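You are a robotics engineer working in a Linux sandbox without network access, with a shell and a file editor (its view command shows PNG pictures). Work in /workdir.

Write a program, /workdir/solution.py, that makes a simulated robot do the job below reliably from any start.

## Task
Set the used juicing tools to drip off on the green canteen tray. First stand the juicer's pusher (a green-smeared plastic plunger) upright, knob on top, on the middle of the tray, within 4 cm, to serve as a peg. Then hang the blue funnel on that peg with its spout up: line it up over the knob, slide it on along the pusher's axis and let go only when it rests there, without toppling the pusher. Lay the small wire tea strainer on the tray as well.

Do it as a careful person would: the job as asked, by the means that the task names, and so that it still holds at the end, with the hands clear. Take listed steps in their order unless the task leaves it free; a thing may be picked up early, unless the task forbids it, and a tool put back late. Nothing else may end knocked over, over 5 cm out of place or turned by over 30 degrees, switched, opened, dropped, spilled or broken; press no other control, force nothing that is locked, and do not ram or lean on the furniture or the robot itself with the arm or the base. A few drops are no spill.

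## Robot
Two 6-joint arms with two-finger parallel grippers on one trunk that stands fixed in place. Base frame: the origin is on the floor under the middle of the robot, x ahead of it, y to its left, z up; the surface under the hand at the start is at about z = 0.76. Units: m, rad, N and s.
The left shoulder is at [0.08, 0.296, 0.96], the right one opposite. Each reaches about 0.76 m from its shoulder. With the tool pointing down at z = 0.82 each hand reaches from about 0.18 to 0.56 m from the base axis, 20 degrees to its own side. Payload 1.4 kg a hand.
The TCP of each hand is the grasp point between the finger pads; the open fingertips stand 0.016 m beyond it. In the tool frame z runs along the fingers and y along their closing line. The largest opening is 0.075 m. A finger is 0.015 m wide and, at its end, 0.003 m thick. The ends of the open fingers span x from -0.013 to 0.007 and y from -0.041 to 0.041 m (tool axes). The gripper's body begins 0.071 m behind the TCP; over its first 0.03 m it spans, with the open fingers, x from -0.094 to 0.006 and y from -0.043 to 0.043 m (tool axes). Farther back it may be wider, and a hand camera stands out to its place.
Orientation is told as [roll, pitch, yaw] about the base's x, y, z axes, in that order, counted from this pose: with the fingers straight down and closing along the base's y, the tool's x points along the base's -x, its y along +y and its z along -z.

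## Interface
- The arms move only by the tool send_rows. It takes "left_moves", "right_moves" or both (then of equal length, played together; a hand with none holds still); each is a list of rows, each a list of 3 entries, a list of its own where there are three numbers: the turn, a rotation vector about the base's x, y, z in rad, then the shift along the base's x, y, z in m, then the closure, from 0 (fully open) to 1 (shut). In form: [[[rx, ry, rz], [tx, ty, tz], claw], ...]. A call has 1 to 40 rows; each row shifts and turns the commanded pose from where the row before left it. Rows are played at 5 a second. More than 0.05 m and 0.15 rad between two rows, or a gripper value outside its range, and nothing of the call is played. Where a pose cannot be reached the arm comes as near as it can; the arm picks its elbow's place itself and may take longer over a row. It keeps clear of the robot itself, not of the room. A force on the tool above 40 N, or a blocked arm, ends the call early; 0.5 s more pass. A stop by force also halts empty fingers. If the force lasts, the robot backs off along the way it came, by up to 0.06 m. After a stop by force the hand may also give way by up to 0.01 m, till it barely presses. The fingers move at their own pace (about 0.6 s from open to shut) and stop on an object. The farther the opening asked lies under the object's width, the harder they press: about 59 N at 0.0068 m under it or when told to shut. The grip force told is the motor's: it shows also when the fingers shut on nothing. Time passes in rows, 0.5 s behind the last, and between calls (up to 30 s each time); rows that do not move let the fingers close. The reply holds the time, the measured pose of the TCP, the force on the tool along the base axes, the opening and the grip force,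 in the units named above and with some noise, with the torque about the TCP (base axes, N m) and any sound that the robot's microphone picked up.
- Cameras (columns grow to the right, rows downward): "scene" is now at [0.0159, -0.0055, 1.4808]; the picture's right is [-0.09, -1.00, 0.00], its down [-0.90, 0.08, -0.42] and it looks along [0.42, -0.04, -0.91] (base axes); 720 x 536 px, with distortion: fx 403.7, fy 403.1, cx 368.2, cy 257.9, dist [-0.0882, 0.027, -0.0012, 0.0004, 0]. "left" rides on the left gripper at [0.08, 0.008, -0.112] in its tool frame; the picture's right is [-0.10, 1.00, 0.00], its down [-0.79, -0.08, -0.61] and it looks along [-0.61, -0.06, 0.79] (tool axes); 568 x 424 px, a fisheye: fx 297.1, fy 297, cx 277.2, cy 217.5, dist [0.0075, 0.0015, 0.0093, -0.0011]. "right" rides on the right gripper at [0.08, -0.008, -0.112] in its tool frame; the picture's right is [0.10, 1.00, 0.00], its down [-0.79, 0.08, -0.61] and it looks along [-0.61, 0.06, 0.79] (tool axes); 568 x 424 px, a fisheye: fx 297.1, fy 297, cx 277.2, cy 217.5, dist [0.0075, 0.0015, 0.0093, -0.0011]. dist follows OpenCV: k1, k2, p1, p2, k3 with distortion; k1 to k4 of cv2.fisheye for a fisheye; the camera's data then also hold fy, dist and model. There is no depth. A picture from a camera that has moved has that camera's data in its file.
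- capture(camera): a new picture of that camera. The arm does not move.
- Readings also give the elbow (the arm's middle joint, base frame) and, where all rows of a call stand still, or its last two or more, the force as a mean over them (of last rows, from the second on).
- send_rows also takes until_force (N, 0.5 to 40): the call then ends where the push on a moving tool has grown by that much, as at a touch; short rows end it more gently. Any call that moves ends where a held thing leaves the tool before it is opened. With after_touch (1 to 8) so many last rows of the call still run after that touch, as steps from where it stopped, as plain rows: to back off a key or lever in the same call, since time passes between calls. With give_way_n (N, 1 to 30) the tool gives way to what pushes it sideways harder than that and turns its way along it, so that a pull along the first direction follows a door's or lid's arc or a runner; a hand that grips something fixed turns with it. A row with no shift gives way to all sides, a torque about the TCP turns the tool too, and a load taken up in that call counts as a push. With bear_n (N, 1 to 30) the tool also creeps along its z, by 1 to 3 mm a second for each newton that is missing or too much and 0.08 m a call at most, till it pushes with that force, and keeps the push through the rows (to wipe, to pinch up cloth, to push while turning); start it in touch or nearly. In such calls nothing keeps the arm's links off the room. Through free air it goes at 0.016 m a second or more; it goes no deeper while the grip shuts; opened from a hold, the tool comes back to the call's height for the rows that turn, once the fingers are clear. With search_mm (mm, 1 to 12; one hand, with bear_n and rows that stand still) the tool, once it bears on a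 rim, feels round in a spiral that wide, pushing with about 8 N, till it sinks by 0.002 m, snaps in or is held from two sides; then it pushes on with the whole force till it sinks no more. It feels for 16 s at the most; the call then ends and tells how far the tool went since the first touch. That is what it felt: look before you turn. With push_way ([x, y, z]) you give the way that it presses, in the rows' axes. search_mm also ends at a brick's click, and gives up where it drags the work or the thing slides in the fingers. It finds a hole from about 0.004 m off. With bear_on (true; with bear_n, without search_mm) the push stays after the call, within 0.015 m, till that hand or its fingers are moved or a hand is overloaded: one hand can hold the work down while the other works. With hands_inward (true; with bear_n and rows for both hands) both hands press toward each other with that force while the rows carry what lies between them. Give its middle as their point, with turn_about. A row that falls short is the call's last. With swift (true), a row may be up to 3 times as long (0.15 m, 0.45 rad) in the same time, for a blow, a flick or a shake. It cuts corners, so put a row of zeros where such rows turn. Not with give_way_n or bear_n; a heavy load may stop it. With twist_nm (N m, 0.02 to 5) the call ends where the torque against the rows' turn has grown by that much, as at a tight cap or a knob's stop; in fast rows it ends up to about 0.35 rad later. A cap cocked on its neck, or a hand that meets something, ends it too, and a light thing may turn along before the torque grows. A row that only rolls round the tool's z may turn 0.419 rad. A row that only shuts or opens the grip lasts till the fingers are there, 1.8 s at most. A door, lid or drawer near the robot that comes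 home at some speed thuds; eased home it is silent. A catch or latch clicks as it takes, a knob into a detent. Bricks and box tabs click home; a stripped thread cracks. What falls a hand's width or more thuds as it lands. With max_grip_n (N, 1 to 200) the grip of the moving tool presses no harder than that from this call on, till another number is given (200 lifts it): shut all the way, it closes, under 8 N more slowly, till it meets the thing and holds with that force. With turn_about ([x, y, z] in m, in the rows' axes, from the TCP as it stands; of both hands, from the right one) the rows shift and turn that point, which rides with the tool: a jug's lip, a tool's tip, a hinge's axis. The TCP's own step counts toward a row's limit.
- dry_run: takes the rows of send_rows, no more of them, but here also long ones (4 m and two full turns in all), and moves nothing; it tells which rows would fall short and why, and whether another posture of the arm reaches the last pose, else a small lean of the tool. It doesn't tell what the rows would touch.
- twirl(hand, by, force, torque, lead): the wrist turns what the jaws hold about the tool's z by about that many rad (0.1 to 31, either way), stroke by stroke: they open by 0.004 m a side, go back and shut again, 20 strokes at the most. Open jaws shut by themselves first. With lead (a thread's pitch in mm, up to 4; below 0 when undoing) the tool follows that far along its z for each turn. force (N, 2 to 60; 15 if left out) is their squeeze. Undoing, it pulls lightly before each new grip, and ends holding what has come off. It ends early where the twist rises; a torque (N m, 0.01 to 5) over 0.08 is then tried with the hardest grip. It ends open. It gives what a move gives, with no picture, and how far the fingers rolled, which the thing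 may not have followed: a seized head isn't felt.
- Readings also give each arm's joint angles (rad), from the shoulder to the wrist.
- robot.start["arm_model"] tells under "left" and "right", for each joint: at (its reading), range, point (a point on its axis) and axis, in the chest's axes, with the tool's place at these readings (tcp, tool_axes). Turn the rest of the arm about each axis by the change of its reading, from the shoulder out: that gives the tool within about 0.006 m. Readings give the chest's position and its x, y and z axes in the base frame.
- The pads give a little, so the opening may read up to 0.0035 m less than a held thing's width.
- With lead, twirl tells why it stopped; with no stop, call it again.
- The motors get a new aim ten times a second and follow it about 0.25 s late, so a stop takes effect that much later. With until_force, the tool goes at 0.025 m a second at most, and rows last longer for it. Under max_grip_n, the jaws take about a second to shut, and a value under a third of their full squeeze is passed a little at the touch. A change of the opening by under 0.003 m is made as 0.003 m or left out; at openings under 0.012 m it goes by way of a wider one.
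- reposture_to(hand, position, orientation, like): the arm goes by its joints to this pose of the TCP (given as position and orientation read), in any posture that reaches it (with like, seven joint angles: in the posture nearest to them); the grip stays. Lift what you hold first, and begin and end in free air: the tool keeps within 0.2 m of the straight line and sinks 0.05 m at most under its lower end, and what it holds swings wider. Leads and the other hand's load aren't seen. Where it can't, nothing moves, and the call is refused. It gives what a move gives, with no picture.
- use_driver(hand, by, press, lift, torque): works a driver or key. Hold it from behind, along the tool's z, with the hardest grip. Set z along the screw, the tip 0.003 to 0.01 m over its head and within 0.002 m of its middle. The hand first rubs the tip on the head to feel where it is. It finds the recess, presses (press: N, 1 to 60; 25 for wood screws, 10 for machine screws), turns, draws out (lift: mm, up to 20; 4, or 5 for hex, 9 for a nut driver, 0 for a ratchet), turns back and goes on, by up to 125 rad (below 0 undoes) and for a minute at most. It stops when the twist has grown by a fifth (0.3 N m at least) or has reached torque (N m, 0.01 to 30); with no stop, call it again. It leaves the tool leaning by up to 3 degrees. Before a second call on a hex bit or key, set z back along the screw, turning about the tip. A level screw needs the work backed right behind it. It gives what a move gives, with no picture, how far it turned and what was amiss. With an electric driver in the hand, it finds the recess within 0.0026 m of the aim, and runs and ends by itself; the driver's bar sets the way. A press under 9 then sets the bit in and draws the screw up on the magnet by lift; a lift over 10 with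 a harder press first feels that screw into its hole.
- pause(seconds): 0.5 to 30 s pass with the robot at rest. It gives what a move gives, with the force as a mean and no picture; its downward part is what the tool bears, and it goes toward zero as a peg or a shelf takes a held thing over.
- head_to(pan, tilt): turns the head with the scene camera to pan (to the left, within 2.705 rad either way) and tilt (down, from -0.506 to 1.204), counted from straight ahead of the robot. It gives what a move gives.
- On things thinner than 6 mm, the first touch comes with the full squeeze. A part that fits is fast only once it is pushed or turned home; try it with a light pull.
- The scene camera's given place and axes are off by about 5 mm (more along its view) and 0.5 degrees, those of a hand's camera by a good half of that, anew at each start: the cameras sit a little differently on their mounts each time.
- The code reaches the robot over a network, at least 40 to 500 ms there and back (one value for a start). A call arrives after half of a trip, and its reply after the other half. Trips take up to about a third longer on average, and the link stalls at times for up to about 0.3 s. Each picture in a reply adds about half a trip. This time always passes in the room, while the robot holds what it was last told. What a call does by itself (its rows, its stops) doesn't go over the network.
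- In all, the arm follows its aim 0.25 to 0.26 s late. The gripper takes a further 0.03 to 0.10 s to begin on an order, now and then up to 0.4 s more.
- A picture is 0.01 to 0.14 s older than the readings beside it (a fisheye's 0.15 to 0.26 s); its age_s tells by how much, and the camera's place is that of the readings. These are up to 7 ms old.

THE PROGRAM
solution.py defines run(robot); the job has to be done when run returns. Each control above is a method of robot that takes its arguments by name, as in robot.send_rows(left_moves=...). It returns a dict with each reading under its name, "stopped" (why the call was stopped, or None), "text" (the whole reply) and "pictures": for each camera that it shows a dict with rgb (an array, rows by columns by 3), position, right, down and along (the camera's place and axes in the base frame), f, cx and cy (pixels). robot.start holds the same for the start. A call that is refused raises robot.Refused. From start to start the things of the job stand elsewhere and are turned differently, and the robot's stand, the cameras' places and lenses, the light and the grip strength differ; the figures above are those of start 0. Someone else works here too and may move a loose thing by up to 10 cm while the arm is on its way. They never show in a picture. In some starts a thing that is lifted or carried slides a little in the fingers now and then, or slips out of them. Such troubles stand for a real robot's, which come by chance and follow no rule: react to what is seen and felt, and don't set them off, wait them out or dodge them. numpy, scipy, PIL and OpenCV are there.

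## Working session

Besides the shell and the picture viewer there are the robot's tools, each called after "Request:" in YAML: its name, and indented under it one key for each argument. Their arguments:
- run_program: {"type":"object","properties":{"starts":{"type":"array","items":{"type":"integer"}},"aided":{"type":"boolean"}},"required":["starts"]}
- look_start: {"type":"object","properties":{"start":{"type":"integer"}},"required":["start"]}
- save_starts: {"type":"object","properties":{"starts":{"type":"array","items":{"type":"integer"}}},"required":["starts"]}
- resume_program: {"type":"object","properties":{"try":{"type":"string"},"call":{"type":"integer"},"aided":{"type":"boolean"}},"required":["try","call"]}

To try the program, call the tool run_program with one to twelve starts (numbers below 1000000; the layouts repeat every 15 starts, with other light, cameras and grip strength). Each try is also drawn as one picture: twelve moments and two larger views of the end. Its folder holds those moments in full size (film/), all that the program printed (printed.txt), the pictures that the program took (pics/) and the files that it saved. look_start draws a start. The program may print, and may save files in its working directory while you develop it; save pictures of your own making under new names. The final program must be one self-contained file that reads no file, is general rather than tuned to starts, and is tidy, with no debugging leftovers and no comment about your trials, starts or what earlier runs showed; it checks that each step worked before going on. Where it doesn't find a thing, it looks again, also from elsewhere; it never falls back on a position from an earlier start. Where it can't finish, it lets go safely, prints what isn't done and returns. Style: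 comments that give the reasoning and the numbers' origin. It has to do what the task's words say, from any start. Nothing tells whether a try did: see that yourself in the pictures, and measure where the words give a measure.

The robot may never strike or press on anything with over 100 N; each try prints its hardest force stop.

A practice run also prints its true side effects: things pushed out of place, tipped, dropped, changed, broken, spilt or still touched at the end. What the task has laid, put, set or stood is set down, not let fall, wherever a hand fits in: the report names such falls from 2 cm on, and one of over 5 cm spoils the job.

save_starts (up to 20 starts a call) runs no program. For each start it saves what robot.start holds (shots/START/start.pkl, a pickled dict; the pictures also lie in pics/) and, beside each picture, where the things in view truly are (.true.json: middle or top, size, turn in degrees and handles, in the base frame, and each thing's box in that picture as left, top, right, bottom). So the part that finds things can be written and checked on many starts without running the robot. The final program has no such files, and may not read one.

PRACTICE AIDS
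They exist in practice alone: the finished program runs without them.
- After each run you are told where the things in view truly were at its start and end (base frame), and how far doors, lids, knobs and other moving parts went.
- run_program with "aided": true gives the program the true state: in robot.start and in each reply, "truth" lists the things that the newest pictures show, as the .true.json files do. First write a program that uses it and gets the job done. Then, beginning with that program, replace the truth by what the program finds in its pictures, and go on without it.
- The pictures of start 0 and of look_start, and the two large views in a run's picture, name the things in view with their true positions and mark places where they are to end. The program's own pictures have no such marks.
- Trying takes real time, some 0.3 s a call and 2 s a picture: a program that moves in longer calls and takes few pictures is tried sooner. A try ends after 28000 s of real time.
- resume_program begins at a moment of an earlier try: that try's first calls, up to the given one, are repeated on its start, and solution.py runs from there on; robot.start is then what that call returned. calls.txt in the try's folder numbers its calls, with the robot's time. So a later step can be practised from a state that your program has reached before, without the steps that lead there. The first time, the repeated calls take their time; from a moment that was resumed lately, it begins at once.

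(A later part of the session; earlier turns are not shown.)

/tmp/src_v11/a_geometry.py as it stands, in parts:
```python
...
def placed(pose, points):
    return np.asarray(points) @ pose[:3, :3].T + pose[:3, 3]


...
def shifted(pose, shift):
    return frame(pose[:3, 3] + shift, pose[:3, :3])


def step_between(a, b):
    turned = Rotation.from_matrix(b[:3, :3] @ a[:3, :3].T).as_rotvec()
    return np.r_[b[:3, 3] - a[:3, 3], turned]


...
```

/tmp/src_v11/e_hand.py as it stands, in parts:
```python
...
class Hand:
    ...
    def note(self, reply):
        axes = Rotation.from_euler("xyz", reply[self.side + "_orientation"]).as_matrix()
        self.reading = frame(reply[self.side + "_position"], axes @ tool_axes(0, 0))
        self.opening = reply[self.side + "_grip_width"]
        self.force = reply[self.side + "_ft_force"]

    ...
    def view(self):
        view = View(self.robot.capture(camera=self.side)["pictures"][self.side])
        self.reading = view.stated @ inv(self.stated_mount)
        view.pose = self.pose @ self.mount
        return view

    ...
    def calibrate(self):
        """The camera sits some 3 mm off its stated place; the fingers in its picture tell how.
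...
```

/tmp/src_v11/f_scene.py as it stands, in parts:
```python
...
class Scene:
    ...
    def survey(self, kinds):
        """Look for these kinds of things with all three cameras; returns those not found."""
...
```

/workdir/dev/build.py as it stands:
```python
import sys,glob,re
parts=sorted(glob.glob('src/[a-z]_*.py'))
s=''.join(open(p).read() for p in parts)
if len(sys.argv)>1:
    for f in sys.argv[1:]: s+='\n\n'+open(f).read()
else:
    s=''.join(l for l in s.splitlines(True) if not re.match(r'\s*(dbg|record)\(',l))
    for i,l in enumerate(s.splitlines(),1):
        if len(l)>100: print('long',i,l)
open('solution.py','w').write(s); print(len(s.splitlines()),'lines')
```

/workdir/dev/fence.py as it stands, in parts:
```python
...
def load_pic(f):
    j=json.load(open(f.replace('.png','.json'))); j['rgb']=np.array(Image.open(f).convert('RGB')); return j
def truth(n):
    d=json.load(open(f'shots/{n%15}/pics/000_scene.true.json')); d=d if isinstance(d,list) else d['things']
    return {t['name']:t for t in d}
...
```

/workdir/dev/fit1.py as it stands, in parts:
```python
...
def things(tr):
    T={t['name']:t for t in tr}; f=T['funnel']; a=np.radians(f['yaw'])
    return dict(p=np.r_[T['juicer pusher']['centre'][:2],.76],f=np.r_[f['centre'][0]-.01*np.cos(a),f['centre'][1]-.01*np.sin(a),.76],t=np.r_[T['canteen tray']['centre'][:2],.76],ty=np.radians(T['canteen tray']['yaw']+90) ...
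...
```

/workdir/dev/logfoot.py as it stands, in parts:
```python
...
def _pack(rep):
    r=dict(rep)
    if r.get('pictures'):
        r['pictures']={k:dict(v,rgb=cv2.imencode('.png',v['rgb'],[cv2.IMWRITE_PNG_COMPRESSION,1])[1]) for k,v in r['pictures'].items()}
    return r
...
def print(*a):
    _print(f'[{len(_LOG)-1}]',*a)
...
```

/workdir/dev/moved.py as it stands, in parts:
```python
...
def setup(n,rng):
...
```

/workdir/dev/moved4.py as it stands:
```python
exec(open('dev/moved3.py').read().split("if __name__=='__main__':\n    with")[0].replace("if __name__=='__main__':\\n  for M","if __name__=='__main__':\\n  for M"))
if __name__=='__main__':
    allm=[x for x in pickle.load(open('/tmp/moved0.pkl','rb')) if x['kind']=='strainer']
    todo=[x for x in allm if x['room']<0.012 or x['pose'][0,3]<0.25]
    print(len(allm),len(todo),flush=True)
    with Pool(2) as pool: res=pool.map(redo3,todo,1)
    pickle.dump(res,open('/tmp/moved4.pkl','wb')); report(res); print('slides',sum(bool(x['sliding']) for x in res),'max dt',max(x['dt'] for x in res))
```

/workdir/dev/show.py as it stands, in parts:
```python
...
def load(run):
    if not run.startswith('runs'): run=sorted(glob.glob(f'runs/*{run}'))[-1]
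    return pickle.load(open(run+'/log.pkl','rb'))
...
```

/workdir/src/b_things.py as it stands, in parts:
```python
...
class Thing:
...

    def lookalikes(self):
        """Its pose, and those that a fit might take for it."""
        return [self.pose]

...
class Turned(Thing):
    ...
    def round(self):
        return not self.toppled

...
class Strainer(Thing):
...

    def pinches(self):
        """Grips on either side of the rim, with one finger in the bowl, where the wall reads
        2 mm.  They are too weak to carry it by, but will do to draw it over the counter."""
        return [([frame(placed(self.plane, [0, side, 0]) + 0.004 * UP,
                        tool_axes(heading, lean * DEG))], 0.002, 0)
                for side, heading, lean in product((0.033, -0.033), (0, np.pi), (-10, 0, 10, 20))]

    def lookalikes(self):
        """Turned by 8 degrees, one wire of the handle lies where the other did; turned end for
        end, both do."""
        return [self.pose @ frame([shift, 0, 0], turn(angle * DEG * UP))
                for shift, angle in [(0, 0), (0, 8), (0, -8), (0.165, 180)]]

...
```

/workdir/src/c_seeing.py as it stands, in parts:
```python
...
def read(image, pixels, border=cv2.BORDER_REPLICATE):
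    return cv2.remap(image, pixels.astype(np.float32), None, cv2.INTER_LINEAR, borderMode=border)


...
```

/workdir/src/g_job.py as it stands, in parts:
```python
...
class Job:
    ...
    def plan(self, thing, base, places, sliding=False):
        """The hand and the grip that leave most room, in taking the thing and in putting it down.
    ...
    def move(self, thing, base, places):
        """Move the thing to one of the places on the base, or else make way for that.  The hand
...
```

```bash
cd /workdir; cat dev/evs.py; for s in 1 14 6; do echo == $s; python3 - <<E
import pickle
d=pickle.load(open('runs/039_start$s/log.pkl','rb'))
for c,t in d['ev']:
    if not t.startswith('evidence'): print(c,t[:170])
E
done
```

```text
import pickle,sys,glob
for f in sorted(glob.glob(f'runs/{sys.argv[1]}*/log.pkl')):
    d=pickle.load(open(f,'rb')); print(f)
    for c,e in d['ev']:
        if e.split()[0] in (sys.argv[2].split(',') if len(sys.argv)>2 else ('plan','place','again','lowered','rests','width','detour')): print('  ',c,e[:170])
== 1
8 plan left strainer 0.025 site [0.058 0.001 0.026] lean 16 z [ 0.18  0.19 -0.96] x [ 0.14 -0.98 -0.17] 108
8 route [[0.281, 0.314, 0.857]] 0.027 0.03
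11 match 0.61 shift 0.006
13 match 0.69 shift 0.007
15 match 0.64 shift 0.003
17 match 0.53 shift 0.004
23 width 0.0168
28 route [[0.25, 0.35, 1.07]] 0.03 0.03
33 plan left strainer 0.027 site [0.058 0.001 0.026] lean 16 z [ 0.23  0.14 -0.96] x [0.13 0.98 0.17] 108
33 route [[0.289, 0.33, 0.857]] 0.03 0.03
36 match 0.61 shift 0.002
38 match 0.74 shift 0.001
40 match 0.81 shift 0.001
42 match 0.76 shift 0.001
43 width 0.0168
46 in hand 0.81 width 0.0168 slid [-0. -0.  3.] [-0.  0.  1.]
46 place 0.031 [-0.075  0.105  0.004  0.     0.     0.524]
46 route [[0.309, 0.287, 0.856], [0.363, 0.045, 0.861], [0.413, 0.045, 0.861]] 0.008 0.03
48 in hand 0.82 width 0.0168 slid [ 0. -1.  1.] [ 2. -0. -1.]
50 in hand 0.85 width 0.0168 slid [ 1. -1.  0.] [ 0.  0. -0.]
52 in hand 0.88 width 0.0168 slid [1. 1. 0.] [-1.  0. -0.]
54 in hand 0.85 width 0.0168 slid [ 1. -1.  0.] [ 0. -0.  0.]
56 in hand 0.92 width 0.0168 slid [ 1.  1. -0.] [ 1.  0. -1.]
58 in hand 0.91 width 0.0168 slid [0. 0. 0.] [-0.  0. -0.]
61 in hand 0.92 width 0.0168 slid [0. 0. 0.] [-0.  0.  0.]
66 in hand 0.91 width 0.0168 slid [ 1. -0.  1.] [ 0.  0. -0.]
71 in hand 0.89 width 0.0168 slid [0. 1. 0.] [-0. -0. -0.]
78 lowered 3.1 after 6 lag 5.6 [-1.1, 0.5, 3.3]
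82 in hand 0.88 width 0.0168 slid [ 0. -0.  0.] [ 0.  0. -0.]
82 rests True [ 5.4 -2.5  2.9 -0.9 -0.7  0.3]
85 route [[0.25, 0.35, 1.07]] 0.024 0.03
== 14
9 route [[0.22, 0.33, 1.02]] 0.027 0.03
14 detour strainer [0]
14 plan left strainer 0.002 site [0.058 0.001 0.026] lean 16 z [-0.21  0.16 -0.96] x [-0.01  0.99  0.17] 108
14 route [[0.223, 0.284, 1.018], [0.245, 0.272, 0.927], [0.245, 0.322, 0.857]] 0.001 0.03
17 match 0.66 shift 0.006
19 match 0.61 shift 0.001
21 match 0.64 shift 0.0
23 match 0.58 shift 0.001
24 width 0.0171
26 in hand 0.6 width 0.0171 slid [-1.  0.  2.] [-0.  0. -1.]
26 place 0.018 [ 0.015  0.135  0.004 -0.    -0.    -2.88 ]
26 route [[0.235, 0.28, 0.921], [0.294, 0.036, 0.858], [0.344, -0.014, 0.858]] 0.025 0.03
28 in hand 0.77 width 0.0171 slid [3. 0. 1.] [-0. -0.  1.]
30 in hand 0.76 width 0.0171 slid [2. 0. 0.] [-1.  0.  1.]
32 in hand 0.76 width 0.0171 slid [3. 0. 0.] [-0.  1.  0.]
34 in hand 0.7 width 0.0171 slid [-3. -1.  0.] [1. 0. 1.]
36 in hand 0.68 width 0.0171 slid [-7.  1. -0.] [ 0. -1. -1.]
38 in hand 0.78 width 0.0171 slid [-2. -0.  0.] [ 0. -0. -1.]
40 in hand 0.8 width 0.0171 slid [-1. -0.  0.] [ 0. -0. -0.]
43 in hand 0.79 width 0.0171 slid [-0. -0. -0.] [ 0. -0. -0.]
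47 in hand 0.79 width 0.0168 slid [-0. -0. -0.] [-0. -0. -0.]
51 in hand 0.85 width 0.0168 slid [ 5.  1. -1.] [-1.  0. -1.]
66 lowered -1.1 after 13 lag 7.8 [0.9, -1.1, 4.9]
70 in hand 0.83 width 0.0168 slid [-0.  1. -0.] [-0.  0.  0.]
70 rests True [ 4.5 -5.1  2.2 -0.8 -2.2 -1. ]
73 route [[0.25, 0.35, 1.07]] 0.022 0.03
== 6
8 plan left strainer 0.035 site [0.058 0.001 0.026] lean 16 z [ 0.21  0.16 -0.96] x [-0.01 -0.99 -0.17] 108
8 route [[0.313, 0.369, 0.857]] 0.028 0.03
11 match 0.64 shift 0.007
14 match 0.63 shift 0.003
17 match 0.65 shift 0.0
19 match 0.61 shift 0.002
21 width 0.0168
24 in hand 0.65 width 0.0168 slid [-0.  1.  2.] [-2. -1. -2.]
24 place 0.014 [-0.075  0.105  0.004  0.     0.     0.524]
24 route [[0.333, 0.334, 0.856], [0.465, 0.046, 0.857], [0.465, 0.046, 0.857]] 0.03 0.03
26 in hand 0.7 width 0.0168 slid [1. 1. 0.] [-0. -0. -0.]
28 in hand 0.73 width 0.0168 slid [-2.  0.  1.] [-0.  0. -2.]
30 in hand 0.75 width 0.0168 slid [-0. -0. -0.] [-0.  1.  0.]
32 in hand 0.68 width 0.0168 slid [-0.  0.  0.] [ 0. -0. -0.]
34 in hand 0.73 width 0.0168 slid [1. 0. 0.] [ 0. -1.  0.]
36 in hand 0.78 width 0.0168 slid [-0.  0. -0.] [ 0.  0. -0.]
39 in hand 0.77 width 0.0168 slid [ 0. -0. -0.] [-0.  0. -0.]
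43 in hand 0.78 width 0.0168 slid [ 0.  0. -0.] [ 0. -0.  0.]
49 in hand 0.8 width 0.0168 slid [-0. -0.  0.] [-0. -0. -0.]
59 lowered -0.5 after 8 lag 7.3 [-0.7, 0.0, 4.2]
63 in hand 0.75 width 0.0168 slid [0. 1. 0.] [ 0. -0.  1.]
63 rests True [ 1.  -2.2  0.  -1.   0.3 -0.6]
66 route [[0.25, 0.35, 1.07]] 0.019 0.03
```

```bash
cd /workdir; grep -H "left the tool\|slipped" runs/*_start1/printed.txt | cut -c1-160; sleep 500; cat /tmp/moved4.txt
```

```text
runs/039_start1/printed.txt:[27] Could not lay the strainer on the tray yet: the left arm was stopped: stopped in row 6 (left hand): the held thing left the too
300 155
strainer 155 none 1 tight 1 detours 3 true gap <5mm 0 min 0.0093
   4 2 at [0.318 0.421] rel [-0.216  0.054] yaw -75 gap 0.014
slides 41 max dt 48.42902970314026
```

```bash
cd /workdir; ls -d runs/*_start1; python3 - <<E
import pickle
d=pickle.load(open('runs/039_start1/log.pkl','rb'))
for i in range(17,28):
    n,kw,r=d['log'][i]
    if n=='send_rows': print(i,len(kw['left_moves']),r['left_position'],r['left_orientation'],r['left_grip_width'],r['left_finger_force'],r['left_ft_force'],r['stopped'],[l for l in r['text'].splitlines() if 'heard' in l or 'sound' in l])
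E
```

```text
runs/005_start1
runs/006_start1
runs/039_start1
18 4 [0.3012, 0.328, 0.7838] [-0.138, -0.201, 1.747] 0.045 0.1 [2.3, -0.2, -1.0] None []
19 3 [0.2999, 0.3284, 0.7854] [-0.145, -0.201, 1.756] 0.045 0.0 [3.5, -0.2, -0.5] None []
20 3 [0.2959, 0.3276, 0.7842] [-0.14, -0.199, 1.756] 0.045 0.1 [1.8, 0.4, -2.5] None []
21 3 [0.2955, 0.3271, 0.7842] [-0.136, -0.199, 1.756] 0.045 0.1 [-0.1, 1.1, -2.1] None []
22 3 [0.2972, 0.3279, 0.7858] [-0.146, -0.199, 1.759] 0.045 0.1 [0.3, -0.4, -1.1] None []
23 3 [0.2987, 0.3277, 0.786] [-0.154, -0.196, 1.759] 0.0168 52.2 [1.1, -0.2, 0.6] None []
24 10 [0.297, 0.3278, 0.8351] [-0.152, -0.195, 1.759] 0.0 39.9 [0.1, 0.2, -0.4] stopped in row 6 (left hand): the held thing left the tool; the commanded pose is now the measured one []
25 3 [0.297, 0.3278, 0.8351] [-0.152, -0.195, 1.759] 0.0 39.7 [0.0, -0.5, -0.1] None []
26 3 [0.297, 0.3277, 0.8351] [-0.152, -0.195, 1.758] 0.0447 0.1 [-0.6, 0.1, 0.0] None []
27 8 [0.2843, 0.319, 0.8801] [-0.139, -0.194, 1.754] 0.0447 0.1 [-0.4, 0.4, -2.1] None []
```

```bash
cd /workdir; python3 - <<'E'
exec(open('/workdir/dev/ed.py').read())
old=open('/tmp/src_v11/b_things.py').read(); new=open('src/b_things.py').read()
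pin=new[new.index('    def pinches(self):'):new.index('    def lookalikes(self):\n        """Turned by 8')]
open('/tmp/b_tipped.py','w').write(new)
open('src/b_things.py','w').write(old.replace('    def lookalikes(self):\n        """Turned by 8',pin+'    def lookalikes(self):\n        """Turned by 8'))
E
diff /tmp/src_v11/b_things.py src/b_things.py; cp /tmp/moved4.pkl /tmp/moved4_tipped.pkl; (nice python3 dev/moved4.py > /tmp/moved4.txt 2>&1 &) ; sed -n 1,12p runs/035_start134/printed.txt >/dev/null; sed -n 136,160p runs/035_start134/calls.txt | tr '\n' ';'; head -c 300 dev/res91.py; grep -n "_init\|def _i" dev/res91.py | cut -c1-200
```

```text
231a232,238
>     def pinches(self):
>         """Grips on either side of the rim, with one finger in the bowl, where the wall reads
>         2 mm.  They are too weak to carry it by, but will do to draw it over the counter."""
>         return [([frame(placed(self.plane, [0, side, 0]) + 0.004 * UP,
>                         tool_axes(heading, lean * DEG))], 0.002, 0)
>                 for side, heading, lean in product((0.033, -0.033), (0, np.pi), (-10, 0, 10, 20))]
> 
136 208.5 s send_rows;137 208.6 s capture;138 210.3 s send_rows;139 212.5 s send_rows;140 213.6 s head_to;141 217.1 s send_rows;142 218.5 s send_rows;143 218.6 s capture;144 218.8 s capture;145 219.0 s capture;146 228.5 s head_to;147 230.5 s send_rows;148 231.8 s send_rows;149 231.9 s capture;150 232.1 s capture;151 232.3 s capture;152 235.0 s head_to;153 237.0 s send_rows;154 238.2 s send_rows;155 240.3 s send_rows;156 241.5 s send_rows;157 241.6 s capture;158 241.8 s capture;159 241.9 s capture;160 244.6 s head_to;_S={'start': {'stopped': None, 'text': 't: 0.0\nleft_position: [0.3059, 0.3003, 0.884]\nleft_orientation: [-0.009, -0.001, 0.0]\nleft_ft_force: [0.1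, -0.5, 0.4]\nleft_torque: [-0.02, 0.01, 0.02]\nleft_grip_width: 0.075\nleft_finger_force: 0.1\nleft_joint angles: [-0.005, 0.138, 0.0, 2.066, 0.934, 1.2:_do=Job.do; _init=Job.__init__
3:def _i(s,robot):
5:    robot.start=st; _init(s,robot); robot.start=now
29:Job.__init__=_i; Job.do=_d
```

Request:
save_starts:
  starts: [134]

```text
shots/134: start.pkl, pics/000_scene.true.json, pics/000_right.true.json, pics/000_left.true.json
```

```bash
cd /workdir; cat > dev/mkres.py <<'E'
import sys,pickle
st=dict(pickle.load(open(f'shots/{sys.argv[1]}/start.pkl','rb')))
st['pictures']={k:{a:(b.tolist() if hasattr(b,'tolist') else b) for a,b in v.items() if a!='rgb'} for k,v in st['pictures'].items()}
st.pop('truth',None); st.pop('text',None)
open('dev/res.py','w').write('_S='+repr(st)+'''
_init=Job.__init__
def _i(s,robot):
    now=robot.start; st=dict(_S); st['pictures']={k:dict(v,rgb=np.full((8,8,3),99,np.uint8)) for k,v in st['pictures'].items()}
    robot.start=st; _init(s,robot); robot.start=now
def _rise(s):
    r=s.robot.pause(seconds=0.5)
    for h in s.hands:
        h.note(r); h.aim=h.reading; h.calibrate()
Job.__init__=_i; Job.rise=_rise
''')
E
python3 dev/mkres.py 134; python3 dev/build.py dev/logfoot.py dev/res.py
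```

```text
1667 lines
```

Request:
resume_program:
  try: "035_start134"
  call: 145

```text
start 134: the program ran to its end; ended at 361 s after 94 calls; force stops 0; side effects: none; picture: runs/041_start134/film.png
truly, at the start (base frame, m): juicer pusher middle [0.648, 0.19, 0.833], turned 89.0 degrees; serving tray top [0.39, -0.14, 0.764], turned -90.0 degrees; funnel middle [0.407, 0.171, 0.822], turned 19.0 degrees; tea strainer middle [0.229, 0.336, 0.784], turned 93.0 degrees; canteen tray middle [0.39, -0.14, 0.771], turned -90.0 degrees; pulp lump middle [0.355, 0.371, 0.792], turned 99.0 degrees; pulp box middle [0.356, 0.367, 0.805], turned -90.0 degrees; cup sealer middle [0.352, -0.507, 0.97], turned -90.0 degrees; left juicer latch middle [0.439, 0.451, 0.89], turned to 0.0 degrees (shut 0.0, open 28.0); pulp lump middle [0.358, 0.351, 0.795], turned 160.0 degrees; sealer drawer middle [0.316, -0.512, 0.822], slid to 0.0 (shut 0.0, open 0.125); yellow power lead middle [0.395, 0.63, 1.003]; plastic cup middle [0.491, 0.504, 0.823], turned 110.0 degrees; juicer lid middle [0.462, 0.367, 0.947], turned -90.0 degrees; juicer middle [0.484, 0.367, 0.835], turned -90.0 degrees; juicer strainer middle [0.49, 0.361, 0.889], turned -90.0 degrees
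truly, at the end (base frame, m): juicer pusher middle [0.393, -0.146, 0.837], turned 49.0 degrees; serving tray top [0.39, -0.14, 0.764], turned -90.0 degrees; funnel middle [0.4, -0.152, 0.914], turned -39.0 degrees; tea strainer middle [0.364, -0.005, 0.788], turned 0.0 degrees; juicer lid middle [0.462, 0.367, 0.947], turned -90.0 degrees; right juicer latch middle [0.439, 0.283, 0.89], turned to 0.0 degrees (shut 0.0, open 28.0); left juicer latch middle [0.439, 0.451, 0.89], turned to 0.0 degrees (shut 0.0, open 28.0); pulp lump middle [0.358, 0.351, 0.795], turned 160.0 degrees; pulp box middle [0.356, 0.367, 0.805], turned -90.0 degrees; pulp lump middle [0.355, 0.371, 0.792], turned 99.0 degrees; juicer strainer middle [0.49, 0.361, 0.889], turned -90.0 degrees; pulp lump middle [0.358, 0.379, 0.78], turned -89.0 degrees; film roll middle [0.356, -0.512, 1.152], turned to -0.0 degrees (shut 0.0, open 360.0); yellow power lead middle [0.395, 0.63, 1.003]; cup sealer middle [0.352, -0.507, 0.97], turned -90.0 degrees; sealer plate middle [0.341, -0.512, 0.944], slid to -0.0 (shut 0.0, open 0.026)
truly, parts that move: left juicer latch turns from 0 (shut) to 28 (open) degrees: 0 at the start, 0 to 0 on the way, 0 at the end; sealer drawer slides from 0 (shut) to 125 (open) mm: 0 at the start, 0 to 0 on the way, 0 at the end; right juicer latch turns from 0 (shut) to 28 (open) degrees: 0 at the start, 0 to 0 on the way, 0 at the end; golden syrup bottle flip lid turns from 0 (shut) to 150 (open) degrees: -0 at the start, -0 to -0 on the way, -0 at the end; tool drawer slides from 0 (shut) to 340 (open) mm: 0 at the start, 0 to 0 on the way, 0 at the end; film roll turns from 0 (shut) to 360 (open) degrees: -0 at the start, -0 to -0 on the way, -0 at the end; sealer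 plate slides from 0 (shut) to 26 (open) mm: -0 at the start, -0 to -0 on the way, -0 at the end
[94] Done: all three tools are on the tray.
```

```bash
cd /workdir; python3 dev/evs.py 041 plan,place,again,lowered,rests,width,detour,route,match,evidence | cut -c1-170; cat /tmp/moved4.txt
```

```text
runs/041_start134/log.pkl
   7 evidence funnel [ 0.446 -0.162  0.764] 0 0.53
   7 evidence funnel [ 0.602 -0.383  0.76 ] 0 0.26
   7 evidence funnel [0.629 0.029 0.76 ] 0 0.15
   7 evidence funnel [ 0.4   -0.146  0.849] 119 1.03
   7 evidence funnel [ 0.572 -0.382  0.807] 113 0.39
   7 evidence funnel [0.591 0.012 0.817] 111 0.4
   7 evidence funnel [ 0.402 -0.147  0.851] 0 1.56
   7 evidence funnel [ 0.544 -0.366  0.848] 0 0.36
   7 evidence funnel [ 0.385 -0.371  0.848] 0 0.27
   7 evidence pusher [ 0.403 -0.149  0.764] 0 0.87
   7 evidence strainer [0.303 0.439 0.76 ] 0 1.39
   7 evidence strainer [0.728 0.467 0.76 ] 0 0.36
   7 evidence strainer [0.737 0.202 0.76 ] 0 0.25
   7 evidence strainer [ 0.187 -0.06   0.76 ] 0 0.59
   7 evidence strainer [ 0.228 -0.426  0.76 ] 0 0.54
   7 evidence strainer [0.772 0.201 0.76 ] 0 0.26
   7 detour strainer [0.004 0.001 0.022 0.016 0.016]
   7 plan left strainer 0.018 site [ 0.    -0.033  0.039] lean 10 z [ 0.01  0.17 -0.98] x [-0.08 -0.98 -0.17] 3
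   7 route [[0.246, 0.349, 1.069], [0.221, 0.39, 0.978], [0.271, 0.44, 0.858]] 0.014 0.03
   10 match 0.63 shift 0.006
   12 match 0.63 shift 0.001
   14 match 0.65 shift 0.006
   18 match 0.68 shift 0.004
   22 width 0.0031
   27 route [[0.25, 0.35, 1.07]] 0.021 0.03
   32 evidence funnel [ 0.402 -0.147  0.851] 0 1.57
   32 evidence pusher [ 0.403 -0.148  0.764] 0 0.59
   32 evidence strainer [0.262 0.5   0.76 ] 0 1.19
   32 plan left strainer 0.023 site [0.066 0.    0.023] lean 0 z [-0. -0. -1.] x [-0. -1.  0.] 108
   32 route [[0.252, 0.356, 1.085], [0.262, 0.439, 0.978], [0.262, 0.439, 0.858]] 0.023 0.03
   35 match 0.58 shift 0.005
   37 match 0.6 shift 0.005
   39 match 0.66 shift 0.002
   41 match 0.64 shift 0.003
   44 width 0.0171
   46 place 0.025 [0.015 0.135 0.004 0.    0.    3.142]
   46 route [[0.21, 0.393, 0.919], [0.297, 0.046, 0.857], [0.347, -0.004, 0.857]] 0.03 0.03
   48 again the strainer has slid in the fingers
   48 place 0.02 [0.015 0.135 0.004 0.    0.    3.142]
   48 route [[0.261, 0.177, 0.886], [0.3, 0.046, 0.86], [0.35, -0.004, 0.86]] 0.03 0.03
   50 again the strainer has slid in the fingers
   50 place 0.024 [0.015 0.135 0.004 0.    0.    3.142]
   50 route [[0.263, 0.163, 0.89], [0.297, 0.046, 0.859], [0.347, -0.004, 0.859]] 0.03 0.03
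   82 lowered 2.4 after 6 lag 5.2 [-1.2, 1.2, 3.5]
   86 rests True [ 1.8 -0.4  3.4  0.   0.4  0.1]
   89 route [[0.25, 0.35, 1.07]] 0.021 0.03
   94 evidence funnel [ 0.402 -0.148  0.851] 0 1.58
   94 evidence pusher [ 0.402 -0.148  0.764] 0 0.81
   94 evidence strainer [ 0.418 -0.007  0.764] 0 1.67
300 155
strainer 155 none 1 tight 1 detours 4 true gap <5mm 0 min 0.0093
   4 2 at [0.318 0.421] rel [-0.216  0.054] yaw -75 gap 0.014
slides 62 max dt 27.90781021118164
```

View /workdir/runs/041_start134/film.png

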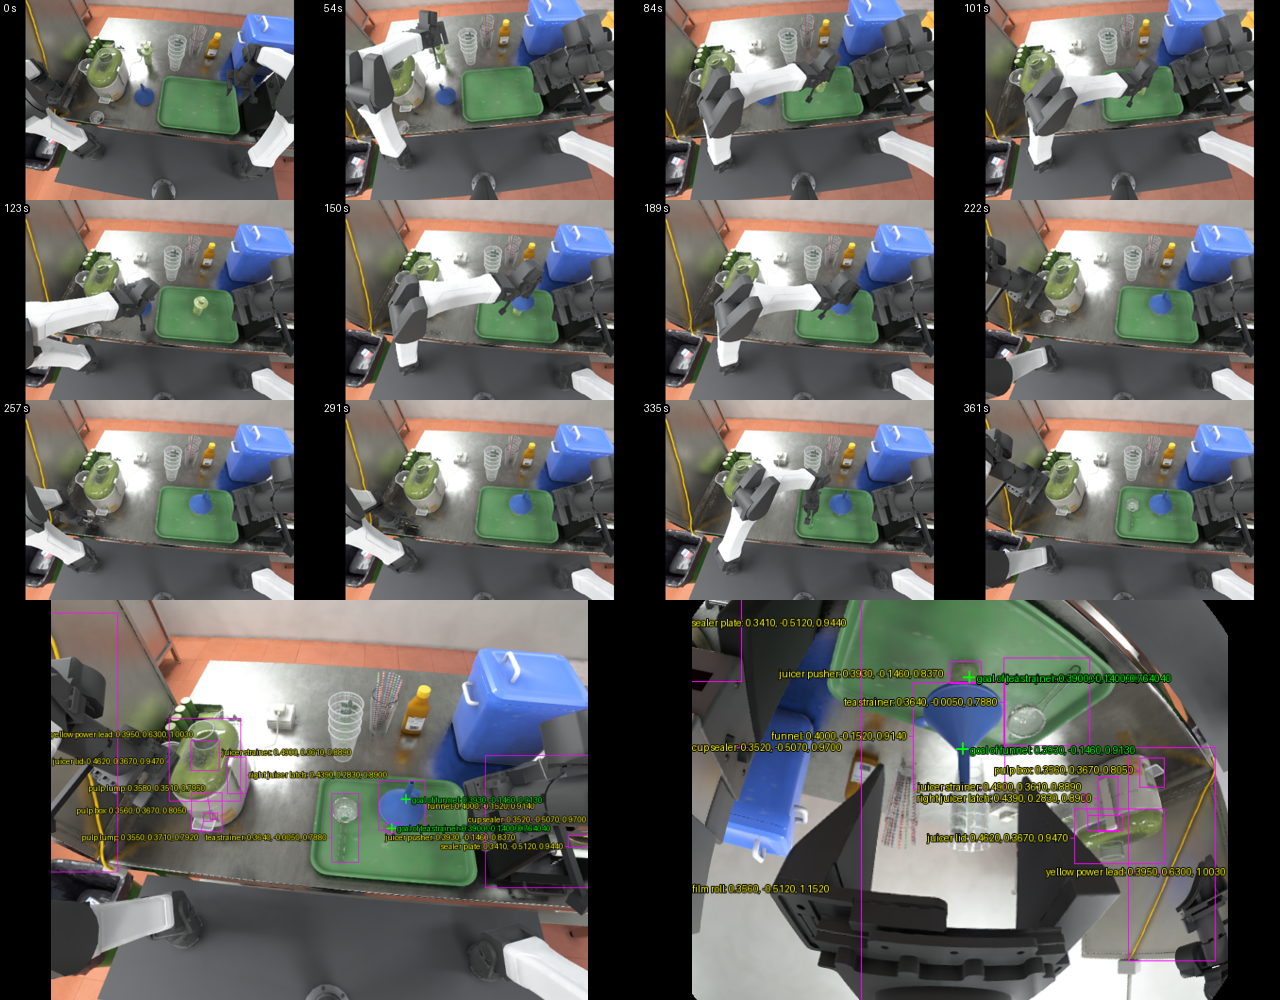

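```bash
cd /workdir; python3 dev/evs.py 041 in | cut -c1-170; python3 - <<E
import pickle,cv2,numpy as np
d=pickle.load(open('runs/041_start134/log.pkl','rb'))
ims=[]
for i in list(range(18,27))+list(range(44,53)):
    n,kw,r=d['log'][i]
    if n=='send_rows': print(i,len(kw['left_moves']),r['left_position'],r['left_orientation'],r['left_grip_width'],r['left_finger_force'],r['left_ft_force'],r['stopped'],[l for l in r['text'].splitlines() if 'heard' in l or 'reach' in l])
    elif n=='capture' and 'left' in r['pictures']: ims.append(cv2.imdecode(r['pictures']['left']['rgb'],1)[...,::-1])
ims=ims[:6]+[ims[0]*0]*(6-len(ims))
cv2.imwrite('/tmp/m.png',np.vstack([np.hstack(ims[:3]),np.hstack(ims[3:])]))
E
```

```text
runs/041_start134/log.pkl
   46 in hand 0.75 width 0.0171 slid [-0.  2.  1.] [1. 0. 1.]
   48 in hand 0.68 width 0.0171 slid [  0. -10.  -1.] [ 3. -0.  3.]
   50 in hand 0.75 width 0.0171 slid [ 0. 10. -0.] [-4.  0. -0.]
   52 in hand 0.8 width 0.0171 slid [-0.  1.  0.] [-1. -0. -0.]
   54 in hand 0.77 width 0.0171 slid [ 0. -0. -0.] [-0. -0.  1.]
   56 in hand 0.7 width 0.0171 slid [-0. -1.  0.] [0. 0. 1.]
   58 in hand 0.87 width 0.0171 slid [-0.  2.  0.] [ 0. -0. -1.]
   60 in hand 0.88 width 0.0171 slid [-0.  1. -0.] [-1. -0.  0.]
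   63 in hand 0.88 width 0.0171 slid [-0.  0. -0.] [-0. -0.  0.]
   69 in hand 0.87 width 0.0171 slid [ 0. -1. -0.] [ 0. -0.  0.]
   75 in hand 0.86 width 0.0171 slid [ 0. -0. -0.] [ 0.  0. -0.]
   86 in hand 0.85 width 0.0171 slid [0. 0. 0.] [ 0.  0. -0.]
19 3 [0.2636, 0.4423, 0.7975] [-0.023, -0.199, 1.536] 0.0302 0.1 [1.0, 1.6, -1.7] None []
20 3 [0.2647, 0.4398, 0.7986] [-0.017, -0.197, 1.546] 0.0302 0.1 [-1.5, 0.9, -2.6] None []
21 3 [0.2667, 0.4418, 0.7998] [-0.021, -0.208, 1.546] 0.0302 0.0 [0.9, 0.6, -2.0] None []
22 3 [0.2693, 0.4422, 0.8021] [-0.033, -0.207, 1.548] 0.0031 51.4 [-0.4, -0.1, 0.9] None []
23 10 [0.2334, 0.5033, 0.8043] [-0.033, -0.215, 1.532] 0.0031 51.0 [-1.4, -3.0, 3.3] None []
24 3 [0.2335, 0.5051, 0.8042] [-0.025, -0.208, 1.521] 0.0031 50.8 [-0.9, -3.7, 4.0] None []
25 3 [0.234, 0.5048, 0.8045] [-0.028, -0.206, 1.52] 0.03 0.1 [0.8, -0.2, 1.3] None []
26 8 [0.2269, 0.4984, 0.8456] [-0.004, -0.197, 1.513] 0.03 0.0 [-0.5, -0.2, -2.5] None []
44 3 [0.2586, 0.4349, 0.7862] [-0.019, 0.005, 1.618] 0.0171 50.7 [-2.5, -1.3, 0.8] None []
45 10 [0.2575, 0.4327, 0.853] [-0.009, 0.014, 1.618] 0.0171 51.3 [-0.1, 0.6, -2.1] None []
47 17 [0.2503, 0.173, 0.8868] [-0.017, -0.349, 0.648] 0.0171 51.3 [-1.7, 2.1, -1.0] None []
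49 4 [0.2524, 0.1599, 0.8913] [0.001, -0.29, 0.576] 0.0171 51.3 [-2.0, 3.0, -1.4] None []
51 4 [0.2558, 0.144, 0.8945] [0.005, -0.252, 0.497] 0.0171 50.8 [-0.5, 2.3, -0.4] None []
```

View /tmp/m.png

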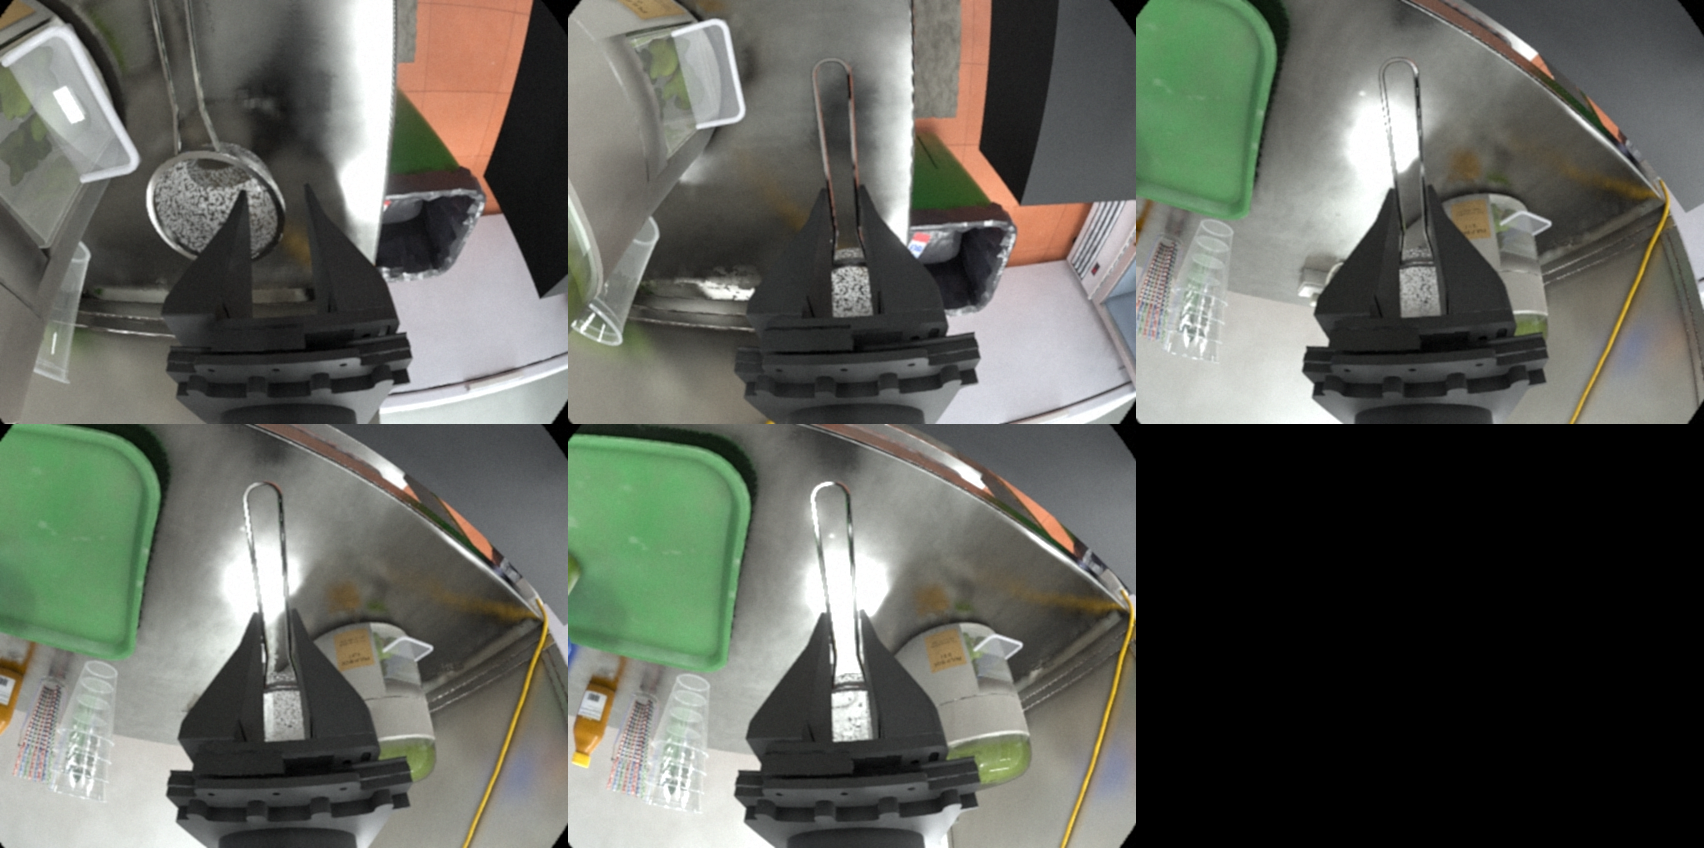

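```bash
cd /workdir; cat > dev/first.py <<'E'
import sys; sys.argv=sys.argv[:1]
exec(open('dev/moved2.py').read().split("if __name__=='__main__':\n  for M")[0])
_cand=candidates
def one(r):
    n=int(r.split('start')[1]); fs=sorted(glob.glob(r+'/pics/*.png'))
    i=[k for k,f in enumerate(fs) if f.endswith('scene.png') and '000_' not in f][0]
    pics={f.split('_')[-1][:-4]:f for f in fs[i:i+3]}; cal={f.split('_')[-1][:-4]:f for f in fs[3:i]}
    class Rb:
        start=pickle.load(open(f'shots/{n%15}/start.pkl','rb')); use=cal
        def capture(s,camera): return dict(pictures={camera:load_pic(s.use[camera])})
    rb=Rb(); job=Job(rb)
    for h in job.hands: h.calibrate()
    rb.use=pics
    for h in job.hands: h.view()
    T=truth(n); ranks=[]
    def cand(views,kind,height,boxes):
        c=_cand(views,kind,height,boxes); name={Pusher:'juicer pusher',Funnel:'funnel',Strainer:'tea strainer'}[kind]
        d=norm(c[:,:2]-T[name]['centre'][:2],axis=1); ranks.append((kind.name[0],int(d.argmin()) if len(d) and d.min()<0.07 else None)); return c
    globals()['candidates']=cand
    miss=job.scene.survey([Funnel,Pusher,Strainer]); out=[]
    for k,name in ((Pusher,'juicer pusher'),(Funnel,'funnel'),(Strainer,'tea strainer')):
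        t=job.things.get(k); out.append(None if t is None else round(1000*norm((placed(t.pose,[0.0445*(k is Strainer),0,0]))[:2]-T[name]['centre'][:2])))
    return r[5:],out,[ranks[0],*[x for x in ranks if x[0]!='f']]
if __name__=='__main__':
    with Pool(2) as pool:
        for x in pool.imap(one,sorted(glob.glob('runs/028_*')+glob.glob('runs/035_*')+glob.glob('runs/020_*'))): print(*x,flush=True)
E
timeout 570 python3 dev/first.py
```

```text
020_start87 [3, 12, 2] [('f', 0), ('p', 0), ('p', 0), ('s', 0)]
020_start88 [5, 6, 5] [('f', 0), ('p', 0), ('p', 0), ('s', 0)]
020_start89 [9, 13, None] [('f', 0), ('p', 0), ('p', 3), ('s', None)]
020_start90 [5, 8, 3] [('f', 0), ('p', 0), ('p', 0), ('s', 0)]
020_start91 [10, 14, 11] [('f', 0), ('p', 1), ('p', 0), ('s', 0)]
020_start92 [10, 16, 7] [('f', 0), ('p', 0), ('p', 0), ('s', 0)]
020_start93 [9, 9, 9] [('f', 0), ('p', 0), ('p', 0), ('s', 0)]
020_start94 [13, 3, 9] [('f', 0), ('p', 1), ('p', 0), ('s', 0)]
020_start95 [3, 7, 4] [('f', 0), ('p', 0), ('p', 0), ('s', 0)]
020_start96 [14, 7, 15] [('f', 0), ('p', 0), ('p', 0), ('s', 0)]
020_start97 [16, 15, 16] [('f', 0), ('p', 0), ('p', 0), ('s', 0)]
020_start98 [9, 7, 7] [('f', 0), ('p', 0), ('p', 0), ('s', 0)]
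028_start113 [11, 12, 7] [('f', 0), ('p', 0), ('p', 0), ('s', 0)]
028_start114 [12, 21, 11] [('f', 0), ('p', 0), ('p', 0), ('s', 0)]
028_start115 [7, 6, 8] [('f', 0), ('p', 0), ('p', 0), ('s', 0)]
028_start116 [6, 12, 3] [('f', 0), ('p', 0), ('p', 0), ('s', 0)]
028_start117 [14, 4, 13] [('f', 0), ('p', 0), ('p', 0), ('s', 0)]
028_start118 [9, 10, 10] [('f', 0), ('p', 0), ('p', 0), ('s', 0)]
028_start119 [14, 9, None] [('f', 0), ('p', 0), ('p', 4), ('s', None)]
028_start120 [2, 11, 2] [('f', 0), ('p', 0), ('p', 0), ('s', 0)]
028_start121 [5, 12, 6] [('f', 0), ('p', 1), ('p', 0), ('s', 0)]
028_start122 [8, 9, 7] [('f', 0), ('p', 0), ('p', 0), ('s', 0)]
028_start123 [4, 13, 4] [('f', 0), ('p', 0), ('p', 0), ('s', 0)]
028_start124 [7, 6, 5] [('f', 0), ('p', 1), ('p', 0), ('s', 0)]
035_start125 [3, 8, 2] [('f', 0), ('p', 0), ('p', 0), ('s', 0)]
035_start126 [10, 14, 11] [('f', 0), ('p', 0), ('p', 0), ('s', 0)]
035_start127 [6, 7, 4] [('f', 0), ('p', 0), ('p', 0), ('s', 0)]
035_start128 [5, 12, None] [('f', 0), ('p', 0), ('p', 0), ('s', 0)]
035_start129 [5, 15, 7] [('f', 0), ('p', 0), ('p', 0), ('s', 0)]
035_start130 [7, 11, 6] [('f', 0), ('p', 0), ('p', 0), ('s', 0)]
035_start131 [3, 11, 1] [('f', 0), ('p', 0), ('p', 0), ('s', 0)]
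035_start132 [10, 17, 7] [('f', 0), ('p', 0), ('p', 0), ('s', 0)]
035_start133 [4, 6, 6] [('f', 0), ('p', 0), ('p', 0), ('s', 0)]
035_start134 [8, 4, None] [('f', 0), ('p', 0), ('p', 3), ('s', None)]
035_start135 [3, 12, 3] [('f', 0), ('p', 0), ('p', 0), ('s', 0)]
035_start136 [3, 13, 1] [('f', 0), ('p', 1), ('p', 0), ('s', 0)]
```

```bash
cd /workdir; sed -e "s/if x\['kind'\]=='strainer'\]/if x['kind']!='strainer']/; s/todo=\[x for x in allm.*/todo=allm/; s/moved4.pkl/moved5.pkl/" dev/moved4.py > dev/moved5.py; timeout 575 python3 dev/moved5.py
```

```text
600 600
pusher 300 none 7 tight 10 detours 0 true gap <5mm 0 min 0.0065
   3 9 at [0.799 0.152] rel [ 0.215 -0.215] yaw -5 gap 0.142
   6 5 at [0.802 0.185] rel [ 0.218 -0.232] yaw 1 gap 0.159
   6 14 at [0.823 0.199] rel [ 0.239 -0.218] yaw 6 gap 0.152
   6 15 at [0.818 0.177] rel [ 0.234 -0.24 ] yaw 12 gap 0.172
   10 7 at [0.72 0.33] rel [ 0.186 -0.087] yaw -7 gap 0.011
   10 12 at [0.707 0.336] rel [ 0.173 -0.081] yaw -4 gap 0.003
   12 14 at [0.616 0.194] rel [ 0.032 -0.123] yaw 2 gap 0.009
funnel 300 none 0 tight 0 detours 0 true gap <5mm 0 min 0.0385
slides 0 max dt 1.3591554164886475
```

```bash
cd /workdir; cat > dev/sel.py <<'E'
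exec(open('dev/moved3.py').read().split("if __name__=='__main__':\n    with")[0])
res=pickle.load(open('/tmp/moved4.pkl','rb'))
for x in res:
    if x['sliding'] or x['detour']:
        job,j=setup(x['n'],np.random.default_rng(0)); p0=job.things[Strainer].pose
        print(x['n'],x['seed'],'slide' if x['sliding'] else 'other',x['detour'],'room',round(x['room'],3),'at',x['pose'][:2,3].round(3),'step',step_between(p0,x['pose'])[[0,1,5]].round(3).tolist(),'gap',x['gap'].round(3),'dt',round(x['dt']))
E
python3 dev/sel.py
```

```text
1 1 slide False room 0.043 at [0.357 0.276] step [0.053, 0.006, -0.033] gap 0.027 dt 21
1 2 slide False room 0.051 at [0.359 0.287] step [0.055, 0.017, 0.196] gap 0.031 dt 18
1 3 slide False room 0.028 at [0.366 0.312] step [0.063, 0.043, 0.051] gap 0.019 dt 11
1 9 slide False room 0.031 at [0.398 0.249] step [0.094, -0.021, 0.15] gap 0.018 dt 15
1 12 slide False room 0.034 at [0.364 0.284] step [0.06, 0.014, 0.053] gap 0.025 dt 14
1 13 slide False room 0.04 at [0.342 0.303] step [0.038, 0.033, -0.111] gap 0.022 dt 7
1 14 slide False room 0.046 at [0.358 0.263] step [0.055, -0.007, -0.044] gap 0.028 dt 23
2 10 other True room 0.021 at [0.423 0.245] step [0.091, 0.015, 0.131] gap 0.037 dt 7
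2 16 other True room 0.021 at [0.415 0.259] step [0.083, 0.029, 0.083] gap 0.03 dt 7
3 8 slide False room 0.039 at [0.407 0.212] step [0.081, 0.062, 0.155] gap 0.03 dt 18
3 13 slide False room 0.045 at [0.41  0.184] step [0.083, 0.035, 0.093] gap 0.032 dt 19
3 16 slide False room 0.028 at [0.406 0.114] step [0.079, -0.036, 0.049] gap 0.074 dt 28
3 17 slide False room 0.029 at [0.391 0.215] step [0.064, 0.065, -0.17] gap 0.008 dt 5
3 18 other True room 0.021 at [0.417 0.18 ] step [0.09, 0.03, 0.222] gap 0.042 dt 5
4 1 slide False room 0.033 at [0.304 0.393] step [0.03, 0.042, 0.122] gap 0.019 dt 5
4 3 slide False room 0.02 at [0.318 0.404] step [0.045, 0.052, 0.06] gap 0.007 dt 4
4 6 slide False room 0.036 at [0.311 0.402] step [0.037, 0.05, 0.178] gap 0.013 dt 4
5 3 slide False room 0.041 at [0.357 0.293] step [0.057, 0.077, 0.219] gap 0.026 dt 15
5 4 slide False room 0.031 at [0.398 0.235] step [0.098, 0.02, 0.152] gap 0.013 dt 14
5 13 slide False room 0.036 at [0.353 0.293] step [0.053, 0.077, 0.028] gap 0.023 dt 12
5 19 slide False room 0.042 at [0.345 0.305] step [0.045, 0.09, 0.044] gap 0.021 dt 12
6 1 slide False room 0.054 at [0.394 0.269] step [0.067, -0.052, 0.192] gap 0.035 dt 16
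6 2 other True room 0.02 at [0.34 0.41] step [0.013, 0.089, -0.19] gap 0.033 dt 8
6 3 slide False room 0.029 at [0.37  0.344] step [0.044, 0.024, -0.21] gap 0.02 dt 3
6 4 slide False room 0.028 at [0.368 0.354] step [0.041, 0.034, 0.182] gap 0.019 dt 6
6 5 slide False room 0.036 at [0.393 0.306] step [0.066, -0.015, 0.02] gap 0.02 dt 7
6 6 slide False room 0.035 at [0.397 0.317] step [0.07, -0.004, 0.078] gap 0.018 dt 8
6 10 slide False room 0.055 at [0.384 0.317] step [0.057, -0.004, 0.193] gap 0.03 dt 15
6 12 slide False room 0.031 at [0.385 0.309] step [0.058, -0.012, -0.241] gap 0.006 dt 3
6 14 slide False room 0.022 at [0.416 0.32 ] step [0.089, -0.001, 0.109] gap 0.016 dt 7
6 15 slide False room 0.041 at [0.412 0.298] step [0.085, -0.022, 0.211] gap 0.022 dt 14
6 17 slide False room 0.035 at [0.354 0.391] step [0.027, 0.07, -0.099] gap 0.019 dt 4
7 12 slide False room 0.032 at [0.275 0.206] step [0.025, 0.09, 0.103] gap 0.038 dt 15
7 16 slide False room 0.04 at [0.219 0.175] step [-0.031, 0.06, 0.079] gap 0.092 dt 13
7 19 slide False room 0.02 at [0.246 0.21 ] step [-0.004, 0.094, -0.011] gap 0.056 dt 19
8 0 slide False room 0.031 at [0.306 0.162] step [0.056, 0.046, -0.135] gap 0.007 dt 10
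8 6 slide False room 0.035 at [0.281 0.187] step [0.031, 0.071, -0.013] gap 0.029 dt 11
8 11 slide False room 0.031 at [0.273 0.184] step [0.023, 0.069, -0.176] gap 0.027 dt 9
8 17 slide False room 0.04 at [0.22  0.198] step [-0.03, 0.083, 0.107] gap 0.09 dt 15
8 18 slide False room 0.032 at [0.309 0.182] step [0.059, 0.066, 0.051] gap 0.024 dt 12
9 5 slide False room 0.009 at [0.224 0.254] step [-0.036, 0.042, -0.05] gap 0.055 dt 17
10 7 slide False room 0.045 at [0.33  0.293] step [0.042, 0.088, -0.115] gap 0.024 dt 16
11 9 slide False room 0.037 at [0.372 0.191] step [0.072, 0.026, 0.047] gap 0.02 dt 15
12 0 slide False room 0.055 at [0.374 0.209] step [0.021, 0.055, -0.079] gap 0.03 dt 14
12 1 slide False room 0.019 at [0.403 0.234] step [0.049, 0.08, -0.164] gap 0.014 dt 4
12 2 slide False room 0.034 at [0.403 0.224] step [0.049, 0.069, 0.044] gap 0.016 dt 7
12 4 slide False room 0.036 at [0.369 0.244] step [0.016, 0.09, 0.112] gap 0.026 dt 11
12 6 slide False room 0.066 at [0.344 0.217] step [-0.01, 0.062, -0.16] gap 0.051 dt 7
12 7 slide False room 0.06 at [0.386 0.198] step [0.032, 0.043, 0.235] gap 0.043 dt 15
12 8 slide False room 0.039 at [0.424 0.184] step [0.071, 0.03, 0.228] gap 0.026 dt 13
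12 9 slide False room 0.062 at [0.368 0.208] step [0.014, 0.053, -0.072] gap 0.036 dt 10
12 14 slide False room 0.062 at [0.357 0.218] step [0.004, 0.064, 0.036] gap 0.051 dt 9
12 17 slide False room 0.049 at [0.42  0.091] step [0.066, -0.063, -0.2] gap 0.035 dt 20
12 18 slide False room 0.062 at [0.357 0.217] step [0.004, 0.062, 0.018] gap 0.05 dt 9
13 6 slide False room 0.058 at [0.376 0.161] step [0.076, -0.004, 0.142] gap 0.043 dt 26
13 15 slide False room 0.067 at [0.321 0.25 ] step [0.021, 0.085, 0.215] gap 0.05 dt 17
13 18 slide False room 0.035 at [0.328 0.237] step [0.028, 0.071, -0.243] gap 0.019 dt 5
14 0 slide False room 0.036 at [0.283 0.457] step [0.056, 0.077, -0.179] gap 0.029 dt 12
14 5 slide False room 0.019 at [0.279 0.428] step [0.052, 0.047, -0.037] gap 0.012 dt 10
14 6 slide False room 0.026 at [0.272 0.47 ] step [0.045, 0.09, -0.206] gap 0.042 dt 11
14 8 slide False room 0.014 at [0.254 0.426] step [0.027, 0.046, 0.194] gap 0.028 dt 2
14 9 slide False room 0.015 at [0.282 0.453] step [0.055, 0.073, 0.144] gap 0.016 dt 7
14 10 slide False room 0.014 at [0.255 0.457] step [0.028, 0.076, 0.057] gap 0.041 dt 5
14 11 slide False room 0.006 at [0.235 0.435] step [0.009, 0.055, -0.16] gap 0.048 dt 21
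14 15 slide False room 0.015 at [0.283 0.459] step [0.056, 0.078, 0.128] gap 0.017 dt 3
14 16 slide False room 0.015 at [0.281 0.422] step [0.054, 0.042, -0.151] gap 0.008 dt 14
```

```bash
cd /workdir; cat > dev/awk.py <<'E'
# practice only: first put the strainer into an awkward place, then go on as usual
_AWK={(0.299,0.314):[0.056,0.014],(0.25,0.16):[-0.033,0.06],(0.351,0.199):[0.045,0.065],(0.275,0.307):[0.03,0.042],(0.329,0.365):[0.06,-0.015]}
_lay=Job.lay_strainer
def lay_strainer(s):
    if getattr(s,'awk',0): return _lay(s)
    s.awk=1; t=s.things[Strainer]; tray=s.things[Tray]; c=placed(t.pose,[0.0445,0,0])[:2]
    k=min(_AWK,key=lambda k:norm(c-k)); place=inv(tray.pose)@shifted(t.pose,np.r_[_AWK[k],0])
    s.vacant=lambda t,b,p,m:p
    p=s.plan(t,tray,[place],True); del s.vacant
    print('prelude',k,p.room)
    if p.room<=0: return _lay(s)
    s.plan_ahead=lambda *a:p
    try: s.move(t,tray,[place])
    finally: del s.plan_ahead
Job.lay_strainer=lay_strainer
E
python3 dev/build.py dev/logfoot.py dev/awk.py
```

```text
1672 lines
```

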